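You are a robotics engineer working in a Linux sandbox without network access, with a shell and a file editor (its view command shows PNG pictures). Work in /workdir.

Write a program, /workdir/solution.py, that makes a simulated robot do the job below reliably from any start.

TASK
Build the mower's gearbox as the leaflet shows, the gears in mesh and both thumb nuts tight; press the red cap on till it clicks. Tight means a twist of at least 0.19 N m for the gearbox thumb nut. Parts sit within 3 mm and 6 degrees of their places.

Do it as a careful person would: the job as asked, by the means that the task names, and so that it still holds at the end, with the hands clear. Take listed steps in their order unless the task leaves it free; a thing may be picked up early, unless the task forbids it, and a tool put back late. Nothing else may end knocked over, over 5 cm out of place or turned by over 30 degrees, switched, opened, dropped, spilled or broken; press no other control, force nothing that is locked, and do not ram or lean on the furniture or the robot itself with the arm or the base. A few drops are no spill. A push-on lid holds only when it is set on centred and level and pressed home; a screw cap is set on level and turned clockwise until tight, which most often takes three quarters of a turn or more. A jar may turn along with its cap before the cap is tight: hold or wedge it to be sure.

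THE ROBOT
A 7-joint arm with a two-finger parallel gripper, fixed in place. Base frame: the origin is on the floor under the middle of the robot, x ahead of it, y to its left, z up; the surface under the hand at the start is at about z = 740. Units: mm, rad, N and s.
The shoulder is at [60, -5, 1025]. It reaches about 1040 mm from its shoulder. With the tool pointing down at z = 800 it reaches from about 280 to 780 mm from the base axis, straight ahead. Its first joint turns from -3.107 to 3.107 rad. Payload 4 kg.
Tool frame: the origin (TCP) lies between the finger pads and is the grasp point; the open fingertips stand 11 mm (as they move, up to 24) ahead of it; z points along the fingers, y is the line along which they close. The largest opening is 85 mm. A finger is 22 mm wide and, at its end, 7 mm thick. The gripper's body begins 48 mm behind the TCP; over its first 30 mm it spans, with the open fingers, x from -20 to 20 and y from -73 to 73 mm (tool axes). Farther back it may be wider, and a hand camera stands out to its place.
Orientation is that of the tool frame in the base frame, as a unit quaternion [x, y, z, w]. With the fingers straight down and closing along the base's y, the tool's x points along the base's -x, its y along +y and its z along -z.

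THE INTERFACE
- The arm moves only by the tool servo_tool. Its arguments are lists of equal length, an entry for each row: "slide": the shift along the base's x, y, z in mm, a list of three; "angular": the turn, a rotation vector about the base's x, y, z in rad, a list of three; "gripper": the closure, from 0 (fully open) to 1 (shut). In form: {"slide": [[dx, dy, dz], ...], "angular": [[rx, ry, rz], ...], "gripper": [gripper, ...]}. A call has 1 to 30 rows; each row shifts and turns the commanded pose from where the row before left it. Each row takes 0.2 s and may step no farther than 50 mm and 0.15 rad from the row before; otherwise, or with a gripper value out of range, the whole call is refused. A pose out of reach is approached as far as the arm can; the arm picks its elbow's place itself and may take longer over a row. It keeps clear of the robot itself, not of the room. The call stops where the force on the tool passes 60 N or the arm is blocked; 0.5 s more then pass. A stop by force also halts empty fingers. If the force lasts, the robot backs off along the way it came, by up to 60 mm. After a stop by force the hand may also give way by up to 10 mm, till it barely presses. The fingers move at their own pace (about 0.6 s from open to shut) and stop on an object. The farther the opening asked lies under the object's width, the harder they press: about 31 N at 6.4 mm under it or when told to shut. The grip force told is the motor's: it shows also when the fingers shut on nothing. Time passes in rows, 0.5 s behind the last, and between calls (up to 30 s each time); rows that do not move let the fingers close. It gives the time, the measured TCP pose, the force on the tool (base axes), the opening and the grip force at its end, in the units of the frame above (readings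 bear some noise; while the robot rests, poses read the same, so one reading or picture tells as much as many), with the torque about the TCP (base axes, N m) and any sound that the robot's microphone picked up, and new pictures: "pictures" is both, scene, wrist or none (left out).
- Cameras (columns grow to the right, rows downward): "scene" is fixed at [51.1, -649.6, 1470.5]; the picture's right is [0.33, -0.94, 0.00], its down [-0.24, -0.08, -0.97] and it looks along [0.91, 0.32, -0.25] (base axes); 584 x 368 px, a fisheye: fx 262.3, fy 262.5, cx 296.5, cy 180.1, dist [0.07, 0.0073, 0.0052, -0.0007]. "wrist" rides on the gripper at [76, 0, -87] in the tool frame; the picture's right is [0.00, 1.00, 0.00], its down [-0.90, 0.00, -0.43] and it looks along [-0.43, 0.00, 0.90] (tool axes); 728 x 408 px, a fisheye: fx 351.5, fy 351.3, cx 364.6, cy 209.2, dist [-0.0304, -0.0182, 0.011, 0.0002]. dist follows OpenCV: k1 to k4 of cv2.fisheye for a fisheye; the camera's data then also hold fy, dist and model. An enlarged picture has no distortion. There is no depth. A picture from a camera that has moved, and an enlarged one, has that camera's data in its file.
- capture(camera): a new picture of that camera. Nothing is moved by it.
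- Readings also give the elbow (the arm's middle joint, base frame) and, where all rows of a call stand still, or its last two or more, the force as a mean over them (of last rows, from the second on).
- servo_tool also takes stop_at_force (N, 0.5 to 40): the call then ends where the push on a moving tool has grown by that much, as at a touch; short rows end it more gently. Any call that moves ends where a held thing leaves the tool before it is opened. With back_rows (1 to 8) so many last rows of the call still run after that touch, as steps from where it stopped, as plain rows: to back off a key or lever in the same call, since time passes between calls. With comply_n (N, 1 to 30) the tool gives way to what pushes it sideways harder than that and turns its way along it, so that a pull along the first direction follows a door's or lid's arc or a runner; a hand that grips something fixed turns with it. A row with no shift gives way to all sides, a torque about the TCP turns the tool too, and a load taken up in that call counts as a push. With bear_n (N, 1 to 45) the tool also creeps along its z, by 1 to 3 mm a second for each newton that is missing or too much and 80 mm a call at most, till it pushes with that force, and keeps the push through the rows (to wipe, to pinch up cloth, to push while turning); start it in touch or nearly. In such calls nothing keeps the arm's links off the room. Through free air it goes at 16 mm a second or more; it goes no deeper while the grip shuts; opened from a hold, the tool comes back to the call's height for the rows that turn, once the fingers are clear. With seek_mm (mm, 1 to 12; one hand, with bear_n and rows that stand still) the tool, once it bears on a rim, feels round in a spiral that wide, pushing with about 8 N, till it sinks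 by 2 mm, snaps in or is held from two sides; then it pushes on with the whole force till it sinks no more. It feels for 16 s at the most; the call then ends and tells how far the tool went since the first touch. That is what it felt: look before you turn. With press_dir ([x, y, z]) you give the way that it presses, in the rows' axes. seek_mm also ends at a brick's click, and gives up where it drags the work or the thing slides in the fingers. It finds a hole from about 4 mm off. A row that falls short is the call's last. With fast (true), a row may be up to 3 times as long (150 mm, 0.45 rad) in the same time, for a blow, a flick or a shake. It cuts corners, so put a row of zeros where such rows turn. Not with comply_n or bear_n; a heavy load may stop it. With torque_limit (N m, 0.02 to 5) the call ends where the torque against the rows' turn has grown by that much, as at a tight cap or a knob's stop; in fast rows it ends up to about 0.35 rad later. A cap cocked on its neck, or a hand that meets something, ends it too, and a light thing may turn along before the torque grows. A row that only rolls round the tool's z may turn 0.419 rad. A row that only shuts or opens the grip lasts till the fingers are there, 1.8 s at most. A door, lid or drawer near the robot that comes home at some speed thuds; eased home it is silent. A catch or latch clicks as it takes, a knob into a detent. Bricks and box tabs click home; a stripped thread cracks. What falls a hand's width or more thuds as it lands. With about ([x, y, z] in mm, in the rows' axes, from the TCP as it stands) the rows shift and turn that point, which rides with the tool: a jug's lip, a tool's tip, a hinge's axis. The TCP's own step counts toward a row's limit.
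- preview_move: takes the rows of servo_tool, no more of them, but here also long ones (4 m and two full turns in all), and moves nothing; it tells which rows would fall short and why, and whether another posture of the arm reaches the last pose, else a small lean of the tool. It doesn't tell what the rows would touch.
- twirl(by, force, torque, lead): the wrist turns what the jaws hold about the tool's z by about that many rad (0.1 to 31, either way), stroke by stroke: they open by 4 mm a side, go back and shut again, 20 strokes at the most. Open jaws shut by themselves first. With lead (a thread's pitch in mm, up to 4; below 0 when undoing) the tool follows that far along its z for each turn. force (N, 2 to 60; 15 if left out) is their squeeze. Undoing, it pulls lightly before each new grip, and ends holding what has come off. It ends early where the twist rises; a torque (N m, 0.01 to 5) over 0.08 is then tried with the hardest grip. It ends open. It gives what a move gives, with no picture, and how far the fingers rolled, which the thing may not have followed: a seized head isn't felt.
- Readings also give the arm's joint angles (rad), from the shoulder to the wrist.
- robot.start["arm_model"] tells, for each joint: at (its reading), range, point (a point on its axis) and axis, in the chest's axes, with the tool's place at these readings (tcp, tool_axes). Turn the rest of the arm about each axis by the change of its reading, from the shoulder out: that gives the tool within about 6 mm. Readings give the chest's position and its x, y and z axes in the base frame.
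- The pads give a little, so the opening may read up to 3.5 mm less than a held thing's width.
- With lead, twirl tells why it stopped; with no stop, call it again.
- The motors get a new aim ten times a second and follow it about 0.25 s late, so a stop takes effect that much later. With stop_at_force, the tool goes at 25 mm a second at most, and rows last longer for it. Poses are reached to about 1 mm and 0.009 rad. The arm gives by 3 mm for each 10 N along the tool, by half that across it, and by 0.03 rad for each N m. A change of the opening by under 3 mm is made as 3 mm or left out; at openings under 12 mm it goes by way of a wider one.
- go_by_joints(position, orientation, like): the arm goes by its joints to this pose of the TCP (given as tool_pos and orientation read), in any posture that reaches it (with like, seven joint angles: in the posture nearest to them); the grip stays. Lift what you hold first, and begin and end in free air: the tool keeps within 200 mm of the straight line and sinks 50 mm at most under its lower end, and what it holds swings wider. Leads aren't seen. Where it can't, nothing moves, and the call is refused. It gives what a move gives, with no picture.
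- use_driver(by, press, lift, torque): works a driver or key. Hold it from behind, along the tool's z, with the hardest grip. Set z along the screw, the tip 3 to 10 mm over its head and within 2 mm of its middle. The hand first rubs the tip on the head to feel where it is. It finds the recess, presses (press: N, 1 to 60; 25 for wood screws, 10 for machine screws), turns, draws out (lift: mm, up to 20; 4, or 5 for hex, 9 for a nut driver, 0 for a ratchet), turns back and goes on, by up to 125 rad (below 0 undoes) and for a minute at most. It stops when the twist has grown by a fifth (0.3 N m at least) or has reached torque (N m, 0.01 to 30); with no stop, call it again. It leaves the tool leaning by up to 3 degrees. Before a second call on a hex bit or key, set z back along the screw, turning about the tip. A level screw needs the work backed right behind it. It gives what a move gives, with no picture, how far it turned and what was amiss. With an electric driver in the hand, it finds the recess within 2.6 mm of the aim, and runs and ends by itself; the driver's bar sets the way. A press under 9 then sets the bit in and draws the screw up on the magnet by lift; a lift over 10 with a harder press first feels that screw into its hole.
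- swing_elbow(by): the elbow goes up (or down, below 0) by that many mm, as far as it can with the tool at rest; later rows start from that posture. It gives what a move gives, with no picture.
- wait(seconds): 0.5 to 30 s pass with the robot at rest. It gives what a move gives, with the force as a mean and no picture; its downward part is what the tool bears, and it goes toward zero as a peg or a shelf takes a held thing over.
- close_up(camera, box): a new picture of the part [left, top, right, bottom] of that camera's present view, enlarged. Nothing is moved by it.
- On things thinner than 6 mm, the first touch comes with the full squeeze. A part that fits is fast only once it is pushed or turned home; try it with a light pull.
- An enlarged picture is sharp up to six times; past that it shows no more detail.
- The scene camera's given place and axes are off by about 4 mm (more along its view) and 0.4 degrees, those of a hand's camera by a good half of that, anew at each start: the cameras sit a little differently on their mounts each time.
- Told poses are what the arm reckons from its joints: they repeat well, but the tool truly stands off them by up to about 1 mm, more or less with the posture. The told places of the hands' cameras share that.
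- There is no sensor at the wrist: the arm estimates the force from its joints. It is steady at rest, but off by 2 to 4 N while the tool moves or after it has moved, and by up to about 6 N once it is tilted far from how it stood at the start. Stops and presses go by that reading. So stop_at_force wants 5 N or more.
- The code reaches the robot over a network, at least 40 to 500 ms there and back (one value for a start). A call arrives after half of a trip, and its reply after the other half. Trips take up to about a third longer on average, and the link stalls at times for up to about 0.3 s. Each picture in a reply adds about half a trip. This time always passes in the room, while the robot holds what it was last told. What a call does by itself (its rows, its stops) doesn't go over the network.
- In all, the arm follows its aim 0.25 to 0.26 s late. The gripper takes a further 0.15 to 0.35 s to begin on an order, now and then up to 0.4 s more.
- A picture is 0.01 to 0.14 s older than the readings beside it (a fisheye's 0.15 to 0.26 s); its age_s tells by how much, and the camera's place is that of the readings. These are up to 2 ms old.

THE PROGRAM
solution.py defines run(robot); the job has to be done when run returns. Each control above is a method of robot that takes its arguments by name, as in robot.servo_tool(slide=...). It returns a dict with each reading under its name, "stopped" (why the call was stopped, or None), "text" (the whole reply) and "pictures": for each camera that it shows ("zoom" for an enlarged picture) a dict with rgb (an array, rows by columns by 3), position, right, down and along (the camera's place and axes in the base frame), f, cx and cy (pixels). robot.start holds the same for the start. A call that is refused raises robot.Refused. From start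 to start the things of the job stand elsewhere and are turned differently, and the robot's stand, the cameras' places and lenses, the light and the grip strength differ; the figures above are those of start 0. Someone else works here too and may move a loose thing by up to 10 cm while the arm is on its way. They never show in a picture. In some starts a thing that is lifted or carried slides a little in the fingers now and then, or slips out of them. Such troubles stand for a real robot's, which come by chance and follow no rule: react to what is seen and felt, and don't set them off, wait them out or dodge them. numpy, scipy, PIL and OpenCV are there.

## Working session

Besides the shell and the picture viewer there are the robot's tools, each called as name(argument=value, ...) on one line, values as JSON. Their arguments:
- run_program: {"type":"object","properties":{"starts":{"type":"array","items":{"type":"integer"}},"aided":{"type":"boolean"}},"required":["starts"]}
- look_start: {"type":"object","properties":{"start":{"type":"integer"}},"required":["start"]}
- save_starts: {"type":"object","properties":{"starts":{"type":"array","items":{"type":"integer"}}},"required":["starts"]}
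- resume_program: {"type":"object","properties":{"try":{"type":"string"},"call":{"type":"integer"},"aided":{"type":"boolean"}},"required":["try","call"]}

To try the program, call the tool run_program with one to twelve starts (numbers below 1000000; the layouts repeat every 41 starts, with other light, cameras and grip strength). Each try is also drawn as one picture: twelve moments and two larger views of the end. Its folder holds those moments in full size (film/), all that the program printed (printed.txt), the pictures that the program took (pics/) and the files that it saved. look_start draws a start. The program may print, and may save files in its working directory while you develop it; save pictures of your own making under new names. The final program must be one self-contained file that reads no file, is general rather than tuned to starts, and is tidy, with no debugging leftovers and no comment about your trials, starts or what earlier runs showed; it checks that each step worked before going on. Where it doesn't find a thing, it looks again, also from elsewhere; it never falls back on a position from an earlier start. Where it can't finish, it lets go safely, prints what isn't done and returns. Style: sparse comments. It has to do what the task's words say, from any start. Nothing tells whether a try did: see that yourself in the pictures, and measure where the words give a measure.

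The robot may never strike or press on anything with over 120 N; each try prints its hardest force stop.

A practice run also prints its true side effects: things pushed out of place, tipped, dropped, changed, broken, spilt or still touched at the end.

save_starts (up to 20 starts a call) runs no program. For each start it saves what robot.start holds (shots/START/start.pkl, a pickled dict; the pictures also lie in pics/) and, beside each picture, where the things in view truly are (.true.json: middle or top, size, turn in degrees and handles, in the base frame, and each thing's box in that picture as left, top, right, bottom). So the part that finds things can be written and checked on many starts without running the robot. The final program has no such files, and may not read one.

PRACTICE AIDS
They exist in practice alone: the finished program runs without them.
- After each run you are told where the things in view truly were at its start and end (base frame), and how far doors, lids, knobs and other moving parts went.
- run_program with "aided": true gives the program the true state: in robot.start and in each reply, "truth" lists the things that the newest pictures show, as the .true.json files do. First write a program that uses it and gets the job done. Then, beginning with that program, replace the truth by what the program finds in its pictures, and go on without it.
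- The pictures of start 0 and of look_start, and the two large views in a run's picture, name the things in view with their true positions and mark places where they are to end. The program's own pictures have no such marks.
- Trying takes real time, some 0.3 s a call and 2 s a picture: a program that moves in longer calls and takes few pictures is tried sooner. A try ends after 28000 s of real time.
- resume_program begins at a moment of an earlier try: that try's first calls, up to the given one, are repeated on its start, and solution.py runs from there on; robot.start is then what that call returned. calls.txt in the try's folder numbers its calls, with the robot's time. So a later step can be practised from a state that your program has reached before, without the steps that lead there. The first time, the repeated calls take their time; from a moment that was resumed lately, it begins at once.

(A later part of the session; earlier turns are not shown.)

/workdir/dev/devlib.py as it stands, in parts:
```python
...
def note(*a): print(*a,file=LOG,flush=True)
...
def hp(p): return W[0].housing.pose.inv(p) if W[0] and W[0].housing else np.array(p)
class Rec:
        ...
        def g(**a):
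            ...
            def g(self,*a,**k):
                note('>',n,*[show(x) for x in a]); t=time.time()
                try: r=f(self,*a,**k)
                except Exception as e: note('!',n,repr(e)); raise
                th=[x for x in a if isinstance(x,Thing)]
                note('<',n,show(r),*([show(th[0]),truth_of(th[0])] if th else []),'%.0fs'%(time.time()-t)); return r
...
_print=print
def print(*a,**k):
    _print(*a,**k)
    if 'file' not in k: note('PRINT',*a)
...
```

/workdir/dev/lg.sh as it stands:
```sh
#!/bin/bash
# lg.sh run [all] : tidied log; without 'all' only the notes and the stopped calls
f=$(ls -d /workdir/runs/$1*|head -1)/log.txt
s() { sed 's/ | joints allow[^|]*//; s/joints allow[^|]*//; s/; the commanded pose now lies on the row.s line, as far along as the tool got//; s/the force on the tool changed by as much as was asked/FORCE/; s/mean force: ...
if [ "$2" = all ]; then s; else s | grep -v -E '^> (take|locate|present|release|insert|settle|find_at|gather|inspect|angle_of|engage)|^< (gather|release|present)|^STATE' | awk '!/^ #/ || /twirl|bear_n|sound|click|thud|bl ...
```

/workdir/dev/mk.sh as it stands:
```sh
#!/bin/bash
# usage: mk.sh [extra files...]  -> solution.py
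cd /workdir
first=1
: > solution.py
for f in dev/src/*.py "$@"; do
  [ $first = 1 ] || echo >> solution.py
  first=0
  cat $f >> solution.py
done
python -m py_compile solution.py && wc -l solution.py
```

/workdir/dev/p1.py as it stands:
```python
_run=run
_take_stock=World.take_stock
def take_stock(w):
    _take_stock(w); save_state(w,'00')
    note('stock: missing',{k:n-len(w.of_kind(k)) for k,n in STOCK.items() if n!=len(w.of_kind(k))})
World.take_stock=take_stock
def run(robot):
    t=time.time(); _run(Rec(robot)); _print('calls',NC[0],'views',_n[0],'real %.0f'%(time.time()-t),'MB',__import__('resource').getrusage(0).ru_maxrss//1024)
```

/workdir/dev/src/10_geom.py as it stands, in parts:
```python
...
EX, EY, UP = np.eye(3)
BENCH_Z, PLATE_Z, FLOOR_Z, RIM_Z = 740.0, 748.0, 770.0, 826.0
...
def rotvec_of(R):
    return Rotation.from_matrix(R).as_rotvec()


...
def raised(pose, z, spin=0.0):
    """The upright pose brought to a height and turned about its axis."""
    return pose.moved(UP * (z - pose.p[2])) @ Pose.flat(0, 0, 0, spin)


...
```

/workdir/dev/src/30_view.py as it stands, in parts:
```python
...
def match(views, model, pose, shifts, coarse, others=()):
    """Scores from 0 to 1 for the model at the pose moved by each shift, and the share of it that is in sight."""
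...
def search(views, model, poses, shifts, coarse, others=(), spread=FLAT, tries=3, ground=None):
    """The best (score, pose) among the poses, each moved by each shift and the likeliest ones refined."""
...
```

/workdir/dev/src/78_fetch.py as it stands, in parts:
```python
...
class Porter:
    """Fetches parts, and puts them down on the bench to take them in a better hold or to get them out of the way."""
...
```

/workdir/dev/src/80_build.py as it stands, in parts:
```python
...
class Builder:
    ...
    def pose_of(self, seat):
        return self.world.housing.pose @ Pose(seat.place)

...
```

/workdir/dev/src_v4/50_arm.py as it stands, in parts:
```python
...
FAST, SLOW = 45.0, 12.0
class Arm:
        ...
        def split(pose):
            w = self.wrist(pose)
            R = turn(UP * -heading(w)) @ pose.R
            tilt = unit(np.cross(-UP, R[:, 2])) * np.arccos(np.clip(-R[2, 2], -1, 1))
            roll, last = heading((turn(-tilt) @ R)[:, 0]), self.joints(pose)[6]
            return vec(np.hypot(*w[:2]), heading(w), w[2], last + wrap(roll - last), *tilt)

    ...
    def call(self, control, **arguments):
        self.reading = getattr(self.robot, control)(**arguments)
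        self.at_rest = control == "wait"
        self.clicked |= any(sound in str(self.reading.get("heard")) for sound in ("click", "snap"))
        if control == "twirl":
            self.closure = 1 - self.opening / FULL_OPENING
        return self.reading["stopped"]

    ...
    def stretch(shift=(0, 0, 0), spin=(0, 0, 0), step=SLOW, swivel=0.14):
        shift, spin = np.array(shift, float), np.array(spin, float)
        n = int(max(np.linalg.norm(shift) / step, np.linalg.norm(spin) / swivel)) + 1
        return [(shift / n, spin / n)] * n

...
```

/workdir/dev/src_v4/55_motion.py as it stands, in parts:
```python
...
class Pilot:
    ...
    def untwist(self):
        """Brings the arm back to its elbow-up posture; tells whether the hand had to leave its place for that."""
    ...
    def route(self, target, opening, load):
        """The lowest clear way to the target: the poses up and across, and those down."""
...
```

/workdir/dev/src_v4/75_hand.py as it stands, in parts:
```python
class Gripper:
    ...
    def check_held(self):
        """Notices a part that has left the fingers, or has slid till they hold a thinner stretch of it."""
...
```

```bash
cd /workdir && dev/lg.sh 038_start55 all | grep -E "^(=====|stock|PRINT)" | tr '\n' ';' | cut -c1-900; echo; dev/lg.sh 038_start55 all | grep -E "^(< (examine|hunt|gather|overview|circuit|put_aside|uncover|dislodge|make_room)|! take|PRINT|=====|stock)" | grep -v "gather.*[ ]0s" | cut -c1-165 | head -60
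```

```text
stock: missing {'dowel pin': 1};===== 0 bushing t 1017.1;PRINT Trouble: the fingers did not close on the bushing as they should.;===== 1 bushing t 1115.6;===== 2 dowel pin t 1172.3;===== 3 dowel pin t 1238.2;===== 4 plain shaft t 2696.9;===== 5 plain shaft t 2744.6;===== 6 output shaft t 2798.4;===== 7 input shaft t 2849.5;===== 8 short spacer t 2910.8;===== 9 long spacer t 2973.5;===== 10 double gear t 3034.1;===== 11 double gear t 3150.8;===== 12 bronze gear t 3223.7;===== 13 long spacer t 3295.2;===== 14 short spacer t 3358.7;===== 15 cover t 3411.7;===== 16 thumb nut t 3468.8;PRINT Trouble: the thumb nut slipped out of the fingers.;===== 17 thumb nut t 3934.1;===== 18 pulley t 4239.6;===== 19 red cap t 4309.7;PRINT The gearbox is built.;

< overview [v004 v005 v006 v007 v008 v009] 28s
< examine None <input shaft [ 520. -184.9 755. ] tilt 102 trust 0.55> true [ 520.3 -185.8 755. ] tilt 103 z [715.0, 795.0] yaw 9 22s
< examine None <thumb nut [-202.2 -64.3 751.5] tilt 79 trust 0.63> no truth 12s
< examine None <thumb nut [-142.4 -111. 751.2] tilt 80 trust 0.64> no truth 8s
< hunt [<dowel pin [182. -5.7 784. ] tilt 0 trust 0.30> <dowel pin [ 40.5 -62.2 840. ] tilt 0 trust 0.29> <dowel pin [ 53.3 -72.1 762. ] tilt 0 trust 0.29>] 9s
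< examine None <dowel pin [179.1 -2.9 783.6] tilt 21 trust 0.07> true [ 533. -171.6 754. ] tilt 1 z [740.0, 768.0] yaw 83 11s
< examine None <dowel pin [ 59.1 -60.9 761.9] tilt 23 trust 0.14> true [ 486.3 -257.9 754. ] tilt 0 z [740.0, 768.0] yaw 286 10s
< examine None <dowel pin [ 64.2 -60.2 748.7] tilt 91 trust 0.12> true [ 486.3 -257.9 754. ] tilt 0 z [740.0, 768.0] yaw 286 14s
< hunt [] 52s
< overview [v035 v036 v037 v038 v039 v040] 30s
< hunt [<dowel pin [ 43.4 -65. 840. ] tilt 0 trust 0.32> <dowel pin [ 40.4 -237.5 759. ] tilt 0 trust 0.26> <dowel pin [257. 72. 762.] tilt 0 trust 0.24>] 4s
< examine None <dowel pin [ 43.9 -59. 837.5] tilt 23 trust 0.13> true [ 486.3 -257.9 754. ] tilt 0 z [740.0, 768.0] yaw 286 11s
< examine None <dowel pin [ 41.7 -239.5 756.1] tilt 24 trust 0.12> true [ 486.3 -257.9 754. ] tilt 0 z [740.0, 768.0] yaw 286 10s
< examine None <dowel pin [267.4 58. 760.5] tilt 13 trust 0.09> true [ 533. -171.6 754. ] tilt 1 z [740.0, 768.0] yaw 83 11s
< hunt [<dowel pin [ 63.2 -59.4 752. ] tilt 90 trust 0.29>] 29s
< examine None <dowel pin [ 63.9 -60. 747.5] tilt 94 trust 0.17> true [ 486.3 -257.9 754. ] tilt 0 z [740.0, 768.0] yaw 286 19s
< circuit [v053 v054 v055 v056 v057 v058] 21s
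< hunt [<dowel pin [186.3 -7.2 784. ] tilt 0 trust 0.25> <dowel pin [ 30.6 -72.1 762. ] tilt 0 trust 0.23> <dowel pin [ 63.2 -2.8 784. ] tilt 0 trust 0.23>] 6s
< examine None <dowel pin [187.3 -6.1 784.3] tilt 11 trust 0.09> true [ 533. -171.6 754. ] tilt 1 z [740.0, 768.0] yaw 83 12s
< examine None <dowel pin [ 43.2 -70.4 841.3] tilt 36 trust 0.16> true [ 486.3 -257.9 754. ] tilt 0 z [740.0, 768.0] yaw 286 16s
< examine None <dowel pin [ 53.5 0.5 784.2] tilt 13 trust 0.07> true [ 486.3 -257.9 754. ] tilt 0 z [740.0, 768.0] yaw 286 10s
< hunt [<dowel pin [ 63.2 -62.2 752. ] tilt 90 trust 0.33> <dowel pin [ 16.5 -60.7 752. ] tilt 90 trust 0.29> <dowel pin [-57. 21.4 752. ] tilt 90 trust 0.24>] 21s
< examine None <dowel pin [ 63.8 -60.4 747.9] tilt 88 trust 0.17> true [ 486.3 -257.9 754. ] tilt 0 z [740.0, 768.0] yaw 286 17s
< examine None <dowel pin [ 16.3 -61.8 752. ] tilt 90 trust 0.29> true [ 486.3 -257.9 754. ] tilt 0 z [740.0, 768.0] yaw 286 14s
< examine None <dowel pin [-42.8 27.9 752. ] tilt 90 trust 0.18> true [ 486.3 -257.9 754. ] tilt 0 z [740.0, 768.0] yaw 286 11s
< overview [v074 v075 v076 v077 v078 v079] 22s
< hunt [<dowel pin [ 43.4 -65. 840. ] tilt 0 trust 0.31> <dowel pin [ 187.6 -118.9 759. ] tilt 0 trust 0.28> <dowel pin [515.8 -28.7 778. ] tilt 0 trust 0.26>] 10s
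< examine None <dowel pin [ 35.3 -58.6 838.7] tilt 20 trust 0.12> true [ 486.3 -257.9 754. ] tilt 0 z [740.0, 768.0] yaw 286 11s
< examine None <dowel pin [ 188.7 -115. 756. ] tilt 22 trust 0.12> true [ 486.3 -257.9 754. ] tilt 0 z [740.0, 768.0] yaw 286 9s
< examine None <dowel pin [514.6 -39.9 775.1] tilt 30 trust 0.06> true [ 533. -171.6 754. ] tilt 1 z [740.0, 768.0] yaw 83 10s
< hunt [] 27s
< gather [<dowel pin [ 486.1 -257.4 754. ] tilt 0 trust 0.59>] 511s
< examine None <input shaft [ 519.9 -184.9 754.8] tilt 102 trust 0.55> true [ 520.3 -185.8 755. ] tilt 103 z [715.0, 795.0] yaw 9 13s
< gather [<input shaft [ 519.9 -184.9 754.8] tilt 102 trust 0.55>] 13s
< examine None <thumb nut [-202.1 -64.2 751.4] tilt 79 trust 0.63> no truth 10s
< examine None <thumb nut [-142.5 -111.3 751.2] tilt 80 trust 0.63> no truth 9s
< gather [<thumb nut [-202.1 -64.2 751.4] tilt 79 trust 0.63> <thumb nut [-142.5 -111.3 751.2] tilt 80 trust 0.63>] 19s
stock: missing {'dowel pin': 1}
===== 0 bushing t 1017.1
! take Lost('the fingers did not close on the bushing as they should')
PRINT Trouble: the fingers did not close on the bushing as they should.
===== 1 bushing t 1115.6
===== 2 dowel pin t 1172.3
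===== 3 dowel pin t 1238.2
< hunt [<dowel pin [ -52.9 -180.9 759. ] tilt 0 trust 0.21>] 1s
< examine None <dowel pin [ -46.3 -177.9 758.2] tilt 20 trust 0.12> true [ 40.3 -61.6 829. ] tilt 0 z [815.0, 843.0] yaw 149 9s
< hunt [<dowel pin [-58.5 -70.6 752. ] tilt 90 trust 0.22>] 3s
< examine None <dowel pin [-58.3 -55.9 767.7] tilt 19 trust 0.20> true [ 40.3 -61.6 829. ] tilt 0 z [815.0, 843.0] yaw 149 10s
< overview [v122 v123 v124 v125 v126 v127] 25s
< hunt [<dowel pin [515.8 -28.7 778. ] tilt 0 trust 0.27> <dowel pin [258.3 -70.9 762. ] tilt 0 trust 0.25> <dowel pin [ 40.4 -237.5 759. ] tilt 0 trust 0.25>] 4s
< examine None <dowel pin [513.7 -38.3 776.1] tilt 34 trust 0.06> true [ 533. -171.6 754. ] tilt 1 z [740.0, 768.0] yaw 83 12s
< examine None <dowel pin [258.8 -57.1 767.3] tilt 22 trust 0.16> true [ 40.3 -61.6 829. ] tilt 0 z [815.0, 843.0] yaw 149 11s
< examine None <dowel pin [ 41.7 -239.5 756.2] tilt 25 trust 0.11> true [ 40.3 -61.6 829. ] tilt 0 z [815.0, 843.0] yaw 149 8s
< hunt [<dowel pin [237.2 -24.2 830. ] tilt 90 trust 0.22>] 26s
< examine None <dowel pin [244.1 -25. 752.1] tilt 90 trust 0.23> true [ 40.3 -61.6 829. ] tilt 0 z [815.0, 843.0] yaw 149 14s
< circuit [v140 v141 v142 v143 v144 v145] 26s
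< hunt [<dowel pin [ 63.2 -2.8 784. ] tilt 0 trust 0.23> <dowel pin [ 30.6 -72.1 762. ] tilt 0 trust 0.22>] 6s
< examine None <dowel pin [ 61.7 5. 785.1] tilt 23 trust 0.09> true [ 40.3 -61.6 829. ] tilt 0 z [815.0, 843.0] yaw 149 12s
< examine None <dowel pin [ 42.1 -69.1 840. ] tilt 0 trust 0.43> true [ 40.3 -61.6 829. ] tilt 0 z [815.0, 843.0] yaw 149 13s
< gather [<dowel pin [ 42.1 -69.1 840. ] tilt 0 trust 0.43>] 189s
```

```bash
cd /workdir && dev/lg.sh 038_start55 all | awk '/gather \[<dowel pin \[ 42.1/{f=1} /===== 4/{f=0} f' | grep -E "^(< (gather|overview|circuit|put_aside|uncover|dislodge|make_room|inspect|take)|! take|PRINT|=====|stock)|bear_n" | cut -c1-150 | head -30; echo; dev/lg.sh 038_start55 all | awk '/===== 16/{f=1} /===== 18/{f=0} f' | grep -E "^(< (hunt|gather|overview|circuit|put_aside|uncover|dislodge|make_room|take|examine)|! take|PRINT|=====|stock)|bear_n|held thing left" | cut -c1-160 | head -36
```

```text
< gather [<dowel pin [ 42.1 -69.1 840. ] tilt 0 trust 0.43>] 189s
< inspect [v153] <dowel pin [ 39.9 -63.3 840. ] tilt 0 trust 0.05> true [ 40.3 -61.6 829. ] tilt 0 z [815.0, 843.0] yaw 149 5s
< inspect [v161] <plain shaft [358.7 -28.5 788. ] tilt 0 trust 0.65> true [358.5 -29.3 788. ] tilt 0 z [748.0, 828.0] yaw -1 4s
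< overview [v174 v175 v176 v177 v178 v179] 25s
< circuit [v194 v195 v196 v197 v198 v199] 22s
< overview [v215 v216 v217 v218 v219 v220] 21s
< gather [] 559s
< inspect [v237] <input shaft [ 520.1 -185. 754.8] tilt 102 trust 0.51> true [ 520.3 -185.8 755. ] tilt 103 z [715.0, 795.0] yaw 9 4s
< take None <input shaft [ 520.4 -186.2 755.4] tilt 103 trust 0.51> true [ 520.3 -185.8 755. ] tilt 103 z [715.0, 795.0] yaw 9 9s
< put_aside True <input shaft [-280. -180. 794.] tilt 0 trust 0.51> true [-279.4 -180. 823. ] tilt 0 z [768.0, 877.0] yaw 270 23s
< uncover True 27s
< gather [<dowel pin [ 532.4 -170.9 754. ] tilt 0 trust 0.71>] 5s
< inspect [v242] <dowel pin [ 532.9 -171.2 754. ] tilt 0 trust 0.71> true [ 533. -171.6 754. ] tilt 0 z [740.0, 768.0] yaw 83 3s
< take None <dowel pin [ 532.4 -171.4 754. ] tilt 0 trust 0.71> true [ 533. -171.6 754. ] tilt 0 z [740.0, 768.0] yaw 83 7s
 #1053 t2691 8 rows [0. 0. 0.] [0. 0. 0.] g1.00 {'bear_n': 8, 'press_dir': [0, 0, -1], 'seek_mm': 3} -> [195.3 59.1 856.4] F [0.4, -0.2, -0.2] w 7.9 3

===== 16 thumb nut t 3468.8
< gather [<thumb nut [-202.1 -63.6 751.5] tilt 80 trust 0.75> <thumb nut [-142.5 -110. 751.5] tilt 80 trust 0.70>] 0s
< take None <thumb nut [-142.4 -110.7 751.9] tilt 80 trust 0.64> no truth 8s
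< put_aside True <thumb nut [-240. -180. 756.] tilt 0 trust 0.64> no truth 22s
< gather [<thumb nut [-202.2 -64. 751.7] tilt 79 trust 0.62> <thumb nut [-240. -180. 756.] tilt 0 trust 0.64>] 0s
< take None <thumb nut [-240.3 -179.8 756.2] tilt 0 trust 0.50> no truth 8s
 #1456 t3561 11 rows [ -8.7 -264.1 89.8] [ 0. -0.1 -14.7] g1.00 -> [-223.1 -155.3 882.7] F [0.0, 0.9, 1.7] w 0.0 32.4 | stopped in row 5: the held thing left th
PRINT Trouble: the thumb nut slipped out of the fingers.
< examine None <thumb nut [-239.9 -197.6 751.1] tilt 80 trust 0.67> no truth 9s
< gather [<thumb nut [-202.3 -64.1 751.6] tilt 80 trust 0.57> <thumb nut [-239.9 -197.6 751.1] tilt 80 trust 0.67>] 14s
< gather [<thumb nut [-202.3 -64.1 751.6] tilt 80 trust 0.57> <thumb nut [-239.9 -197.6 751.1] tilt 80 trust 0.67>] 0s
< take None <thumb nut [-239.9 -198.3 752.2] tilt 79 trust 0.63> no truth 9s
< put_aside True <thumb nut [-140. -160. 756.] tilt 0 trust 0.63> no truth 22s
< gather [<thumb nut [-202.3 -64.1 751.6] tilt 80 trust 0.57> <thumb nut [-140. -160. 756.] tilt 0 trust 0.63>] 0s
< take None <thumb nut [-139. -160.7 756.3] tilt 0 trust 0.54> no truth 7s
===== 17 thumb nut t 3934.1
< gather [<thumb nut [-202.3 -64.1 751.6] tilt 80 trust 0.57>] 0s
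< take None <thumb nut [-202.1 -64.2 752.2] tilt 79 trust 0.67> no truth 9s
< put_aside True <thumb nut [-260. -160. 756.] tilt 0 trust 0.67> no truth 19s
< gather [<thumb nut [-260. -160. 756.] tilt 0 trust 0.67>] 0s
< take None <thumb nut [-259.8 -159.3 756. ] tilt 0 trust 0.50> no truth 8s
```

```bash
cd /workdir && for d in runs/0[23]*; do [ -f $d/log.txt ] && awk -v r=$(basename $d) '/^  sight/{s=$0; gsub(/[][<>]/," ",s); n=split(s,a," "); if (a[4]>1.8) print r, a[10], a[11], "slid", a[4]}' $d/log.txt; done | awk '{k=$2" "$3; gsub(/ [-0-9.]+$/,"",k); c[k]++; v[k]=v[k]" "$5} END{for(k in c) print k, c[k], v[k]}'; for d in runs/0[23]*; do [ -f $d/log.txt ] && grep -B6 "PRINT Trouble: .* slipped" $d/log.txt | awk -v r=$(basename $d) '/held thing left/{match($0,/row [0-9]+/); x=substr($0,RSTART,RLENGTH); match($0,/[0-9]+ rows/); y=substr($0,RSTART,RLENGTH); match($0,/-> \[[^]]*\]/); z=substr($0,RSTART,RLENGTH); t=$2} /PRINT/{print r, $4,$5, t, x, "of", y, z}'; done | sed 's/  */ /g'
```

```text
dowel pin 1  2.3
bronze gear 2  2.7 3.6
short spacer 1  2.6
input shaft 8  2.1 3. 2. 2.1 2.6 2.6 2.5 4.1
double gear 2  6.6 1.9
pulley 1  4.7
plain shaft 2  6.5 13.4
thumb nut 6  1.9 1.9 3.6 2.4 2.9 1.9
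cover 1  3.8
output shaft 2  3.6 13.5
020_start0 dowel pin t270 row 5 of 20 rows -> [173.9 99.4 911.5]
021_start0 cover slipped t1074 row 5 of 5 rows -> [ 106.2 -172.2 800.5]
021_start0 pulley slipped t1895 row 10 of 19 rows -> [324.5 -98.2 928.4]
021_start10 short spacer t1736 row 5 of 5 rows -> [ -99.7 -170. 791.5]
022_start7 dowel pin t333 row 13 of 15 rows -> [161.1 -17.7 911.2]
022_start9 output shaft of 
022_start9 output shaft t529 row 13 of 22 rows -> [312.7 101.7 906.5]
029_start7 dowel pin t1085 row 5 of 29 rows -> [133. -93.5 895.7]
030_start17 thumb nut t1630 row 4 of 4 rows -> [-330.5 -190.9 791.4]
030_start9 pulley slipped t1579 row 6 of 19 rows -> [290.5 98.3 926.2]
031_start19 bushing slipped t276 row 4 of 11 rows -> [ 23.5 115.3 902.2]
031_start19 thumb nut t1312 row 18 of 20 rows -> [-177.9 -122.2 815. ]
031_start19 thumb nut t1738 row 5 of 21 rows -> [-257.3 -114.7 852.1]
031_start21 input shaft t603 row 5 of 5 rows -> [220.2 153. 827.2]
031_start21 thumb nut t1665 row 5 of 30 rows -> [-200. -82.6 912.5]
031_start21 pulley slipped t2378 row 7 of 30 rows -> [ 388.6 -186.4 926.7]
033_start25 bushing slipped t289 row 5 of 5 rows -> [-177.4 149. 807.4]
033_start25 thumb nut t1446 row 15 of 15 rows -> [-315.7 -83.5 866.3]
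033_start29 thumb nut t1531 row 4 of 30 rows -> [-259.7 99.8 907.2]
034_start7 bushing slipped t220 row 4 of 19 rows -> [-173.7 -110.9 906.5]
035_start45 plain shaft t426 row 30 of 30 rows -> [ 80.5 3.2 956.7]
038_start54 thumb nut t1321 row 5 of 5 rows -> [-120.1 -201.5 809. ]
038_start54 thumb nut t1351 row 5 of 5 rows -> [-122.5 -201.8 810.4]
038_start54 pulley slipped t1351 row 5 of 5 rows -> [-122.5 -201.8 810.4]
038_start55 thumb nut t3561 row 5 of 11 rows -> [-223.1 -155.3 882.7]
```

```bash
cd /workdir && cat > dev/p10.py <<'EOF'
# practice only: lets go of a part on its way, to rehearse finding it again
RNG=[None]; DROP=[False]
_install2=Builder.install
def install(self,seat,again):
    if RNG[0] is None: RNG[0]=np.random.default_rng(int(abs(self.world.housing.pose.p[0])*1000)+SEED)
    if not again: DROP[0]=RNG[0].random()<CHANCE.get(seat.kind,CHANCE['other'])
    _install2(self,seat,again)
Builder.install=install
_present=Builder.present
def present(self,seat,spin):
    if DROP[0]:
        DROP[0]=False; g,arm=self.gripper,self.arm
        pose=raised(self.pose_of(seat),max(seat.mouth+15,RIM_Z+6),spin)
        self.pilot.untwist()
        across,_=self.pilot.route(pose@g.grip.inv,arm.opening,g.grip(np.vstack(g.held.model.blocks)))
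        rows,last=[],arm.pose
        for p in across: rows+=arm.stretch(p.p-last.p,rotvec_of(p.R@last.R.T),FAST); last=p
        k=int(RNG[0].integers(2,max(len(rows)-2,3))); rows=rows[:k+4]
        if len(rows)>30: arm.rows(rows[:-30]); k-=len(rows)-30; rows=rows[-30:]
        c=max(0.0,1-(arm.opening+10)/85)
        arm.call('servo_tool',slide=[r[0].tolist() for r in rows],angular=[r[1].tolist() for r in rows],gripper=[1.0 if i<k else c for i in range(len(rows))])
        arm.rows(arm.stretch()*3)
        note('DROP',seat.kind,hp(arm.pose.p).round(0),'row',k,'of',len(across))
        g.check_held()
    return _present(self,seat,spin)
Builder.present=present
_choose=Porter.choose
def choose(self,kind):
    try: return _choose(self,kind)
    except Failed as e:
        if 'was found' in str(e): _print('GIVE UP',kind); raise SystemExit
        raise
Porter.choose=choose
_screw=Builder.screw
SEED=1; CHANCE={'other':.25,'double gear':.6,'bronze gear':.6,'cover':.7}
EOF
dev/mk.sh dev/devlib.py dev/p1.py dev/p10.py
```

```text
2540 solution.py
```

run_program(starts=[58,59,60,61,62,64], aided=true)

```text
start 58: the program ran to its end; ended at 6949 s after 2746 calls; force stops 0; side effects: none; picture: runs/039_start58/film.png
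truly, at the start (base frame, mm): bronze bushing middle [118.0, 590.0, 751.0], turned 146.0 degrees; plain shaft middle [597.0, 228.0, 788.0], turned -43.0 degrees; dowel pin middle [711.0, -102.0, 754.0], turned 156.0 degrees; bronze bushing middle [339.0, 515.0, 751.0], turned 129.0 degrees; plain shaft middle [628.0, 199.0, 788.0], turned -43.0 degrees; dowel pin middle [478.0, 132.0, 754.0], turned 98.0 degrees; short spacer middle [156.0, 409.0, 744.0], turned 0.0 degrees; double gear middle [257.0, 607.0, 752.0], turned 152.0 degrees; long spacer middle [392.0, 557.0, 751.0], turned 97.0 degrees; long spacer middle [448.0, 716.0, 751.0], turned 180.0 degrees; double gear middle [121.0, 733.0, 752.0], turned 77.0 degrees; short spacer middle [481.0, 495.0, 744.0], turned -30.0 degrees; input shaft middle [588.0, -32.0, 794.0], turned 121.0 degrees; output shaft middle [595.0, 374.0, 780.0], turned 9.0 degrees; bronze gear middle [506.0, 32.0, 749.0], turned 67.0 degrees; gearbox cover middle [342.0, 260.0, 752.0], turned -46.0 degrees
truly, at the end (base frame, mm): plain shaft middle [424.0, 382.0, 794.0], turned -79.0 degrees; bronze bushing middle [381.0, 424.0, 767.0], turned -8.0 degrees; dowel pin middle [367.0, 353.0, 829.0], turned 53.0 degrees; short spacer middle [156.0, 409.0, 744.0], turned 0.0 degrees; double gear middle [257.0, 607.0, 752.0], turned 152.0 degrees; long spacer middle [392.0, 557.0, 751.0], turned 97.0 degrees; long spacer middle [448.0, 716.0, 751.0], turned 180.0 degrees; double gear middle [121.0, 733.0, 752.0], turned 77.0 degrees; short spacer middle [481.0, 495.0, 744.0], turned -30.0 degrees; input shaft middle [436.0, 409.0, 785.0], turned -111.0 degrees; gearbox cover middle [342.0, 260.0, 752.0], turned -46.0 degrees; belt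 pulley middle [720.0, 228.0, 749.0], turned 29.0 degrees; gearbox thumb nut middle [155.0, 509.0, 756.0], turned -109.0 degrees; gearbox thumb nut middle [-1.0, 523.0, 756.0], turned -2.0 degrees; red shaft cap middle [745.0, 27.0, 747.0], turned 163.0 degrees
Trouble: the fingers did not close on the bushing as they should.
Trouble: the plain shaft slipped out of the fingers.
Trouble: the output shaft slipped out of the fingers.
Trouble: the input shaft slipped out of the fingers.
Trouble: the thumb nut slipped out of the fingers.
GIVE UP input shaft

start 59: the program ran to its end; ended at 5195 s after 2469 calls; force stops 0; side effects: none; picture: runs/039_start59/film.png
truly, at the start (base frame, mm): bronze bushing middle [401.0, -255.0, 751.0], turned 100.0 degrees; plain shaft middle [137.0, -637.0, 788.0], turned -138.0 degrees; bronze bushing middle [375.0, -520.0, 751.0], turned 66.0 degrees; plain shaft middle [105.0, -666.0, 788.0], turned -138.0 degrees; dowel pin middle [-149.0, -637.0, 754.0], turned -31.0 degrees; double gear middle [542.0, -160.0, 752.0], turned 139.0 degrees; long spacer middle [431.0, -437.0, 751.0], turned 133.0 degrees; long spacer middle [340.0, -133.0, 751.0], turned 4.0 degrees; double gear middle [422.0, -81.0, 752.0], turned -125.0 degrees; short spacer middle [396.0, -181.0, 744.0], turned 77.0 degrees; input shaft middle [206.0, -595.0, 802.0], turned 97.0 degrees; output shaft middle [-40.0, -799.0, 780.0], turned 28.0 degrees; bronze gear middle [-16.0, -498.0, 749.0], turned 1.0 degrees; gearbox cover middle [176.0, -289.0, 752.0], turned -129.0 degrees; belt pulley middle [275.0, -822.0, 749.0], turned -58.0 degrees; gearbox thumb nut middle [617.0, -299.0, 752.0], turned 13.0 degrees
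truly, at the end (base frame, mm): plain shaft middle [269.0, -467.0, 794.0], turned 38.0 degrees; dowel pin middle [282.0, -367.0, 829.0], turned 4.0 degrees; plain shaft middle [311.0, -425.0, 794.0], turned 85.0 degrees; dowel pin middle [259.0, -563.0, 829.0], turned 148.0 degrees; double gear middle [311.0, -425.0, 791.0], turned -15.0 degrees; long spacer middle [340.0, -133.0, 751.0], turned 4.0 degrees; double gear middle [269.0, -467.0, 804.0], turned 148.0 degrees; short spacer middle [396.0, -181.0, 744.0], turned 77.0 degrees; input shaft middle [354.0, -381.0, 810.0], turned 67.0 degrees; bronze gear middle [203.0, -503.0, 842.0], turned -113.0 degrees; gearbox cover middle [176.0, -289.0, 752.0], turned -129.0 degrees; belt pulley middle [275.0, -822.0, 749.0], turned -58.0 degrees; gearbox thumb nut middle [550.0, -298.0, 756.0], turned 57.0 degrees; red shaft cap middle [140.0, -863.0, 747.0], turned 166.0 degrees; drilled block middle [58.0, -679.0, 752.0], turned -138.0 degrees; gearbox leaflet middle [498.0, -613.0, 873.0], turned -133.0 degrees
Trouble: the dowel pin slipped out of the fingers.
Trouble: the plain shaft slipped out of the fingers.
Trouble: the bronze gear slipped out of the fingers.
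Trouble: the thumb nut slipped out of the fingers.
Trouble: the thumb nut slipped out of the fingers.
GIVE UP bronze gear

start 60: the program ran to its end; ended at 5016 s after 2448 calls; force stops 0; side effects: gear cluster0 was dropped, not set down; gear cluster1 was dropped, not set down; gear bush0 was dropped, not set down; gear idler0 was dropped, not set down; picture: runs/039_start60/film.png
truly, at the start (base frame, mm): bronze bushing middle [446.0, 243.0, 751.0], turned 115.0 degrees; plain shaft middle [610.0, -260.0, 788.0], turned -90.0 degrees; bronze bushing middle [685.0, 57.0, 751.0], turned 59.0 degrees; plain shaft middle [610.0, -303.0, 788.0], turned -90.0 degrees; dowel pin middle [491.0, -62.0, 754.0], turned -73.0 degrees; short spacer middle [558.0, 376.0, 744.0], turned 20.0 degrees; double gear middle [666.0, 390.0, 752.0], turned -105.0 degrees; long spacer middle [641.0, 284.0, 751.0], turned 22.0 degrees; long spacer middle [332.0, 222.0, 751.0], turned 47.0 degrees; double gear middle [464.0, 378.0, 752.0], turned 61.0 degrees; short spacer middle [474.0, 191.0, 744.0], turned -39.0 degrees; input shaft middle [401.0, -357.0, 794.0], turned 168.0 degrees; output shaft middle [690.0, -178.0, 780.0], turned 179.0 degrees; bronze gear middle [376.0, -249.0, 749.0], turned 70.0 degrees; gearbox cover middle [394.0, -9.0, 752.0], turned -91.0 degrees; belt pulley middle [675.0, -97.0, 749.0], turned -120.0 degrees
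truly, at the end (base frame, mm): bronze bushing middle [570.0, -100.0, 767.0], turned -27.0 degrees; plain shaft middle [570.0, -40.0, 794.0], turned 20.0 degrees; dowel pin middle [631.0, -115.0, 829.0], turned 127.0 degrees; plain shaft middle [570.0, 19.0, 794.0], turned 180.0 degrees; dowel pin middle [509.0, 40.0, 829.0], turned 2.0 degrees; short spacer middle [558.0, 376.0, 744.0], turned 20.0 degrees; double gear middle [569.0, -40.0, 804.0], turned 76.0 degrees; long spacer middle [332.0, 222.0, 751.0], turned 47.0 degrees; double gear middle [570.0, 19.0, 791.0], turned -59.0 degrees; input shaft middle [570.0, 79.0, 810.0], turned 77.0 degrees; output shaft middle [569.0, -100.0, 796.0], turned 103.0 degrees; bronze gear middle [447.0, -262.0, 750.0], turned -49.0 degrees; gearbox cover middle [394.0, -9.0, 752.0], turned -91.0 degrees; belt pulley middle [675.0, -97.0, 749.0], turned -120.0 degrees; gearbox thumb nut middle [509.0, 259.0, 752.0], turned -121.0 degrees; gearbox thumb nut middle [369.0, 482.0, 752.0], turned 121.0 degrees
Trouble: the bushing slipped out of the fingers.
Trouble: the fingers did not close on the bushing as they should.
Trouble: the dowel pin slipped out of the fingers.
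Trouble: the dowel pin is no longer where it was.
Trouble: the plain shaft slipped out of the fingers.
Trouble: the double gear slipped out of the fingers.
Trouble: the double gear slipped out of the fingers.
Trouble: the fingers did not get down to the double gear.
Trouble: the bronze gear slipped out of the fingers.
Trouble: there is no way to take the bronze gear.
Trouble: there is no way to take the bronze gear.
Trouble: there is no way to take the bronze gear.
Trouble: there is no way to take the bronze gear.
Trouble: there is no way to take the bronze gear.
Trouble: there is no way to take the bronze gear.
Stopped, as a step failed 7 times. Not fitted: bronze gear, long spacer, short spacer, cover, thumb nut, thumb nut, pulley, red cap.
calls 2448 views 603 real 3837 MB 408

start 61: the program ran to its end; ended at 2078 s after 879 calls; force stops 0; side effects: none; picture: runs/039_start61/film.png
truly, at the start (base frame, mm): bronze bushing middle [511.0, 203.0, 751.0], turned -68.0 degrees; plain shaft middle [492.0, -255.0, 788.0], turned -90.0 degrees; dowel pin middle [643.0, -255.0, 754.0], turned -160.0 degrees; bronze bushing middle [426.0, 505.0, 751.0], turned -168.0 degrees; plain shaft middle [492.0, -298.0, 788.0], turned -90.0 degrees; dowel pin middle [354.0, -428.0, 754.0], turned 73.0 degrees; short spacer middle [637.0, 152.0, 744.0], turned -177.0 degrees; double gear middle [575.0, 450.0, 752.0], turned -10.0 degrees; long spacer middle [578.0, 163.0, 751.0], turned -80.0 degrees; long spacer middle [427.0, 225.0, 751.0], turned -33.0 degrees; double gear middle [389.0, 351.0, 752.0], turned -78.0 degrees; short spacer middle [321.0, 207.0, 744.0], turned 103.0 degrees; input shaft middle [426.0, -489.0, 794.0], turned 95.0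 degrees; output shaft middle [298.0, -240.0, 780.0], turned 34.0 degrees; bronze gear middle [331.0, -327.0, 749.0], turned -91.0 degrees; gearbox cover middle [368.0, -37.0, 752.0], turned -94.0 degrees
truly, at the end (base frame, mm): plain shaft middle [520.0, 20.0, 794.0], turned 136.0 degrees; dowel pin middle [459.0, 40.0, 829.0], turned 110.0 degrees; plain shaft middle [520.0, -40.0, 794.0], turned 150.0 degrees; dowel pin middle [581.0, -115.0, 829.0], turned -15.0 degrees; output shaft middle [520.0, -100.0, 796.0], turned -16.0 degrees; gearbox cover middle [520.0, -19.0, 838.0], turned -90.0 degrees; belt pulley middle [520.0, 80.0, 845.0], turned -113.0 degrees; gearbox thumb nut middle [520.0, 127.0, 847.0], turned -129.0 degrees; gearbox thumb nut middle [520.0, -167.0, 847.0], turned 38.0 degrees; red shaft cap middle [520.0, 80.0, 862.0], turned 38.0 degrees; gearbox leaflet middle [807.0, -111.0, 873.0], turned -94.0 degrees
Trouble: the plain shaft slipped out of the fingers.
Trouble: the short spacer slipped out of the fingers.
Trouble: the double gear slipped out of the fingers.
Trouble: the double gear slipped out of the fingers.
The gearbox is built.
calls 879 views 174 real 1258 MB 307

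start 62: the program ran to its end; ended at 6219 s after 2355 calls; force stops 0; side effects: gear nut1 on the floor; picture: runs/039_start62/film.png
truly, at the start (base frame, mm): bronze bushing middle [412.0, 644.0, 751.0], turned -40.0 degrees; plain shaft middle [642.0, 201.0, 788.0], turned -45.0 degrees; bronze bushing middle [487.0, 517.0, 751.0], turned 108.0 degrees; plain shaft middle [673.0, 171.0, 788.0], turned -45.0 degrees; dowel pin middle [807.0, 158.0, 754.0], turned 77.0 degrees; short spacer middle [348.0, 612.0, 744.0], turned 6.0 degrees; double gear middle [89.0, 699.0, 752.0], turned 88.0 degrees; long spacer middle [117.0, 555.0, 751.0], turned 100.0 degrees; long spacer middle [307.0, 424.0, 751.0], turned -50.0 degrees; double gear middle [230.0, 633.0, 752.0], turned 43.0 degrees; short spacer middle [207.0, 409.0, 744.0], turned -21.0 degrees; input shaft middle [677.0, 410.0, 773.0], turned -30.0 degrees; output shaft middle [578.0, 243.0, 788.0], turned -166.0 degrees; bronze gear middle [579.0, 32.0, 749.0], turned -141.0 degrees; gearbox cover middle [392.0, 225.0, 752.0], turned -45.0 degrees; belt pulley middle [821.0, 295.0, 749.0], turned -156.0 degrees
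truly, at the end (base frame, mm): plain shaft middle [460.0, 418.0, 794.0], turned -91.0 degrees; plain shaft middle [502.0, 375.0, 794.0], turned -89.0 degrees; dowel pin middle [402.0, 388.0, 829.0], turned 32.0 degrees; input shaft middle [417.0, 460.0, 810.0], turned -105.0 degrees; gearbox cover middle [488.0, 389.0, 838.0], turned -45.0 degrees; belt pulley middle [821.0, 295.0, 749.0], turned -156.0 degrees; gearbox thumb nut middle [384.0, 493.0, 847.0], turned 5.0 degrees; red shaft cap middle [679.0, 256.0, 747.0], turned 94.0 degrees; gearbox leaflet middle [671.0, 568.0, 873.0], turned -44.0 degrees
Trouble: the bushing slipped out of the fingers.
Trouble: the double gear slipped out of the fingers.
Trouble: the double gear slipped out of the fingers.
Trouble: the cover slipped out of the fingers.
Trouble: the thumb nut slipped out of the fingers.
Trouble: there is no way to take the thumb nut.
GIVE UP thumb nut

start 64: the program ran to its end; ended at 4104 s after 1710 calls; force stops 0; side effects: gear input was dropped, not set down; gear cluster0 was dropped, not set down; gear cluster1 was dropped, not set down; gear wheel was dropped, not set down; gear cover was dropped, not set down; picture: runs/039_start64/film.png
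truly, at the start (base frame, mm): bronze bushing middle [675.0, -331.0, 751.0], turned 19.0 degrees; plain shaft middle [380.0, -457.0, 788.0], turned -135.0 degrees; dowel pin middle [228.0, -301.0, 754.0], turned 174.0 degrees; bronze bushing middle [705.0, -182.0, 751.0], turned -127.0 degrees; plain shaft middle [349.0, -488.0, 788.0], turned -135.0 degrees; dowel pin middle [369.0, -550.0, 754.0], turned 29.0 degrees; short spacer middle [897.0, -221.0, 744.0], turned -111.0 degrees; double gear middle [928.0, -98.0, 752.0], turned -72.0 degrees; long spacer middle [743.0, 90.0, 751.0], turned 100.0 degrees; long spacer middle [663.0, 35.0, 751.0], turned -160.0 degrees; double gear middle [791.0, -2.0, 752.0], turned 65.0 degrees; short spacer middle [800.0, -138.0, 744.0], turned -126.0 degrees; input shaft middle [79.0, -466.0, 794.0], turned 42.0 degrees; output shaft middle [132.0, -375.0, 780.0], turned 93.0 degrees; bronze gear middle [260.0, -383.0, 749.0], turned -134.0 degrees; gearbox cover middle [436.0, -222.0, 752.0], turned -131.0 degrees
truly, at the end (base frame, mm): plain shaft middle [594.0, -283.0, 794.0], turned 99.0 degrees; dowel pin middle [542.0, -421.0, 829.0], turned 54.0 degrees; plain shaft middle [551.0, -326.0, 794.0], turned -173.0 degrees; dowel pin middle [565.0, -226.0, 829.0], turned 89.0 degrees; output shaft middle [509.0, -368.0, 796.0], turned -26.0 degrees; gearbox cover middle [565.0, -311.0, 838.0], turned -135.0 degrees; belt pulley middle [636.0, -241.0, 845.0], turned -17.0 degrees; gearbox thumb nut middle [670.0, -207.0, 847.0], turned 94.0 degrees; gearbox thumb nut middle [462.0, -415.0, 847.0], turned 162.0 degrees; red shaft cap middle [636.0, -241.0, 862.0], turned -154.0 degrees; gearbox leaflet middle [751.0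, -499.0, 873.0], turned -132.0 degrees
Trouble: the bushing is no longer where it was.
Trouble: the plain shaft slipped out of the fingers.
Trouble: the input shaft slipped out of the fingers.
Trouble: the input shaft slipped out of the fingers.
Trouble: the double gear slipped out of the fingers.
Trouble: the double gear slipped out of the fingers.
Trouble: the bronze gear slipped out of the fingers.
Trouble: the cover slipped out of the fingers.
Trouble: the thumb nut slipped out of the fingers.
Trouble: the thumb nut slipped out of the fingers.
Trouble: the pulley slipped out of the fingers.
The gearbox is built.
calls 1710 views 353 real 2518 MB 415
```

```bash
cd /workdir; cat > dev/dr.py <<'EOF'
import sys,re,glob
for d in sorted(glob.glob('/workdir/runs/%s*'%sys.argv[1])):
    print('##',d[-11:]); L=open(d+'/log.txt').read().split('\n'); t=0
    for i,l in enumerate(L):
        if l.startswith('DROP'):
            kind=re.match(r'DROP (.*?) \[',l)[1]; t0=[re.search(r' t(\d+) ',x) for x in L[i-3:i]]; t0=[int(x[1]) for x in t0 if x][-1]
            j=next((j for j in range(i,len(L)) if L[j].startswith('=====')),len(L)-1); seg=L[i:j]
            t1=float(L[j].split()[-1]) if L[j].startswith('=====') else -1
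            tr=[x for x in seg if x.startswith(('< examine','< inspect')) and '<'+kind in x and 'true' in x]
            w=re.sub(r'\s+',' ',tr[0].split('true')[1])[:52] if tr else ''
            c=lambda s:sum(x.startswith(s) for x in seg)
            print(' ',kind,re.sub(r'\s+',' ',re.search(r'\[.*\]',l)[0]),'->',w,'| %s'%('%.0fs'%(t1-t0) if t1>0 else 'END'),'hunt',c('< hunt'),'aside',c('< put_aside T'),'drag',c('< dislodge T'))
EOF
python dev/dr.py 039
```

```text
## 039_start58
  plain shaft [119. -0. 956.] ->  [105. 31.7 776. ] tilt 90 z [768.0, 784.0] yaw -112 | 360s hunt 2 aside 2 drag 1
  output shaft [146. 9. 922.] ->  [ 72.5 20.4 810. ] tilt 0 z [770.0, 850.0] yaw -4 1 | 134s hunt 1 aside 0 drag 0
  input shaft [ 24. 3. 945.] ->  [ 49.2 28.2 785. ] tilt 103 z [745.0, 825.0] yaw -6 | END hunt 48 aside 2 drag 0
## 039_start59
  plain shaft [139. 24. 957.] ->  [156.5 -34.9 776. ] tilt 90 z [769.0, 783.0] yaw 10 | 143s hunt 2 aside 0 drag 0
  bronze gear [181. -0. 904.] ->  [191.9 -20.8 842. ] tilt 10 z [825.0, 859.0] yaw 22 | END hunt 64 aside 2 drag 0
## 039_start60
  bushing [-118. -75. 912.] ->  [-215.6 -120.1 751. ] tilt 180 z [740.0, 762.0] yaw | 129s hunt 0 aside 0 drag 0
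  dowel pin [228. 46. 911.] ->  [308.1 24. 744. ] tilt 90 z [740.0, 748.0] yaw -58  | 257s hunt 0 aside 1 drag 0
  plain shaft [258. 44. 957.] ->  [309. 89. 746.] tilt 90 z [740.0, 752.0] yaw -27 4s | 96s hunt 0 aside 0 drag 0
  double gear [-167. -33. 939.] ->  [-228.7 -61.1 752. ] tilt 0 z [740.0, 764.0] yaw 12 | 82s hunt 0 aside 0 drag 0
  double gear [-37. 75. 938.] ->  [-89. 98.2 759. ] tilt 10 z [737.0, 782.0] yaw -88  | 261s hunt 0 aside 1 drag 1
  bronze gear [201. -16. 905.] ->  [ 341.5 -122.9 750. ] tilt 180 z [740.0, 759.0] yaw | END hunt 64 aside 0 drag 0
## 039_start61
  plain shaft [279. 0. 957.] ->  [305.1 -5.3 780. ] tilt 0 z [740.0, 820.0] yaw -28  | 71s hunt 0 aside 0 drag 0
  short spacer [ 14. 51. 895.] ->  [-60.6 108.7 744. ] tilt 0 z [740.0, 749.0] yaw 251 | 73s hunt 0 aside 0 drag 0
  double gear [ 2. 61. 940.] ->  [-69.6 119.7 752. ] tilt 0 z [740.0, 764.0] yaw 61  | 78s hunt 0 aside 0 drag 0
## 039_start62
  bushing [180. -1. 908.] ->  [ 0.6 0.2 767. ] tilt 0 z [756.0, 778.0] yaw 50 19s | 334s hunt 1 aside 2 drag 0
  double gear [-111. 16. 939.] ->  [-195.9 11.8 752. ] tilt 0 z [740.0, 764.0] yaw 80  | 89s hunt 0 aside 0 drag 0
  double gear [-71. 30. 938.] ->  [-145.7 28. 752. ] tilt 0 z [740.0, 764.0] yaw 73 3 | 85s hunt 0 aside 0 drag 0
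  cover [ 125. -111. 940.] ->  [ 149.6 -183.2 752. ] tilt 0 z [740.0, 764.0] yaw - | 90s hunt 0 aside 0 drag 0
  thumb nut [-161. -133. 887.] ->  | 3366s hunt 24 aside 2 drag 8
## 039_start64
  plain shaft [140. 2. 957.] ->  [125.1 39.5 776. ] tilt 90 z [768.0, 784.0] yaw 262 | 366s hunt 2 aside 2 drag 1
  input shaft [ 450. -113. 945.] ->  [ 400.1 -135.2 758. ] tilt 96 z [725.0, 792.0] yaw  | 336s hunt 0 aside 2 drag 0
  double gear [-168. -29. 938.] ->  [-231.3 -53.7 752. ] tilt 0 z [740.0, 764.0] yaw 18 | 92s hunt 0 aside 0 drag 0
  double gear [-212. -34. 938.] ->  [-251.8 -45.9 752. ] tilt 0 z [740.0, 764.0] yaw 91 | 96s hunt 0 aside 0 drag 0
  bronze gear [309. -91. 904.] ->  [ 328. -116.8 765. ] tilt 23 z [733.0, 798.0] yaw - | 1003s hunt 16 aside 0 drag 5
  cover [103. -78. 940.] ->  [ 127.2 -154.9 752. ] tilt 0 z [740.0, 764.0] yaw 4 | 98s hunt 0 aside 0 drag 0
  thumb nut [247. -0. 915.] ->  | 325s hunt 1 aside 0 drag 0
```

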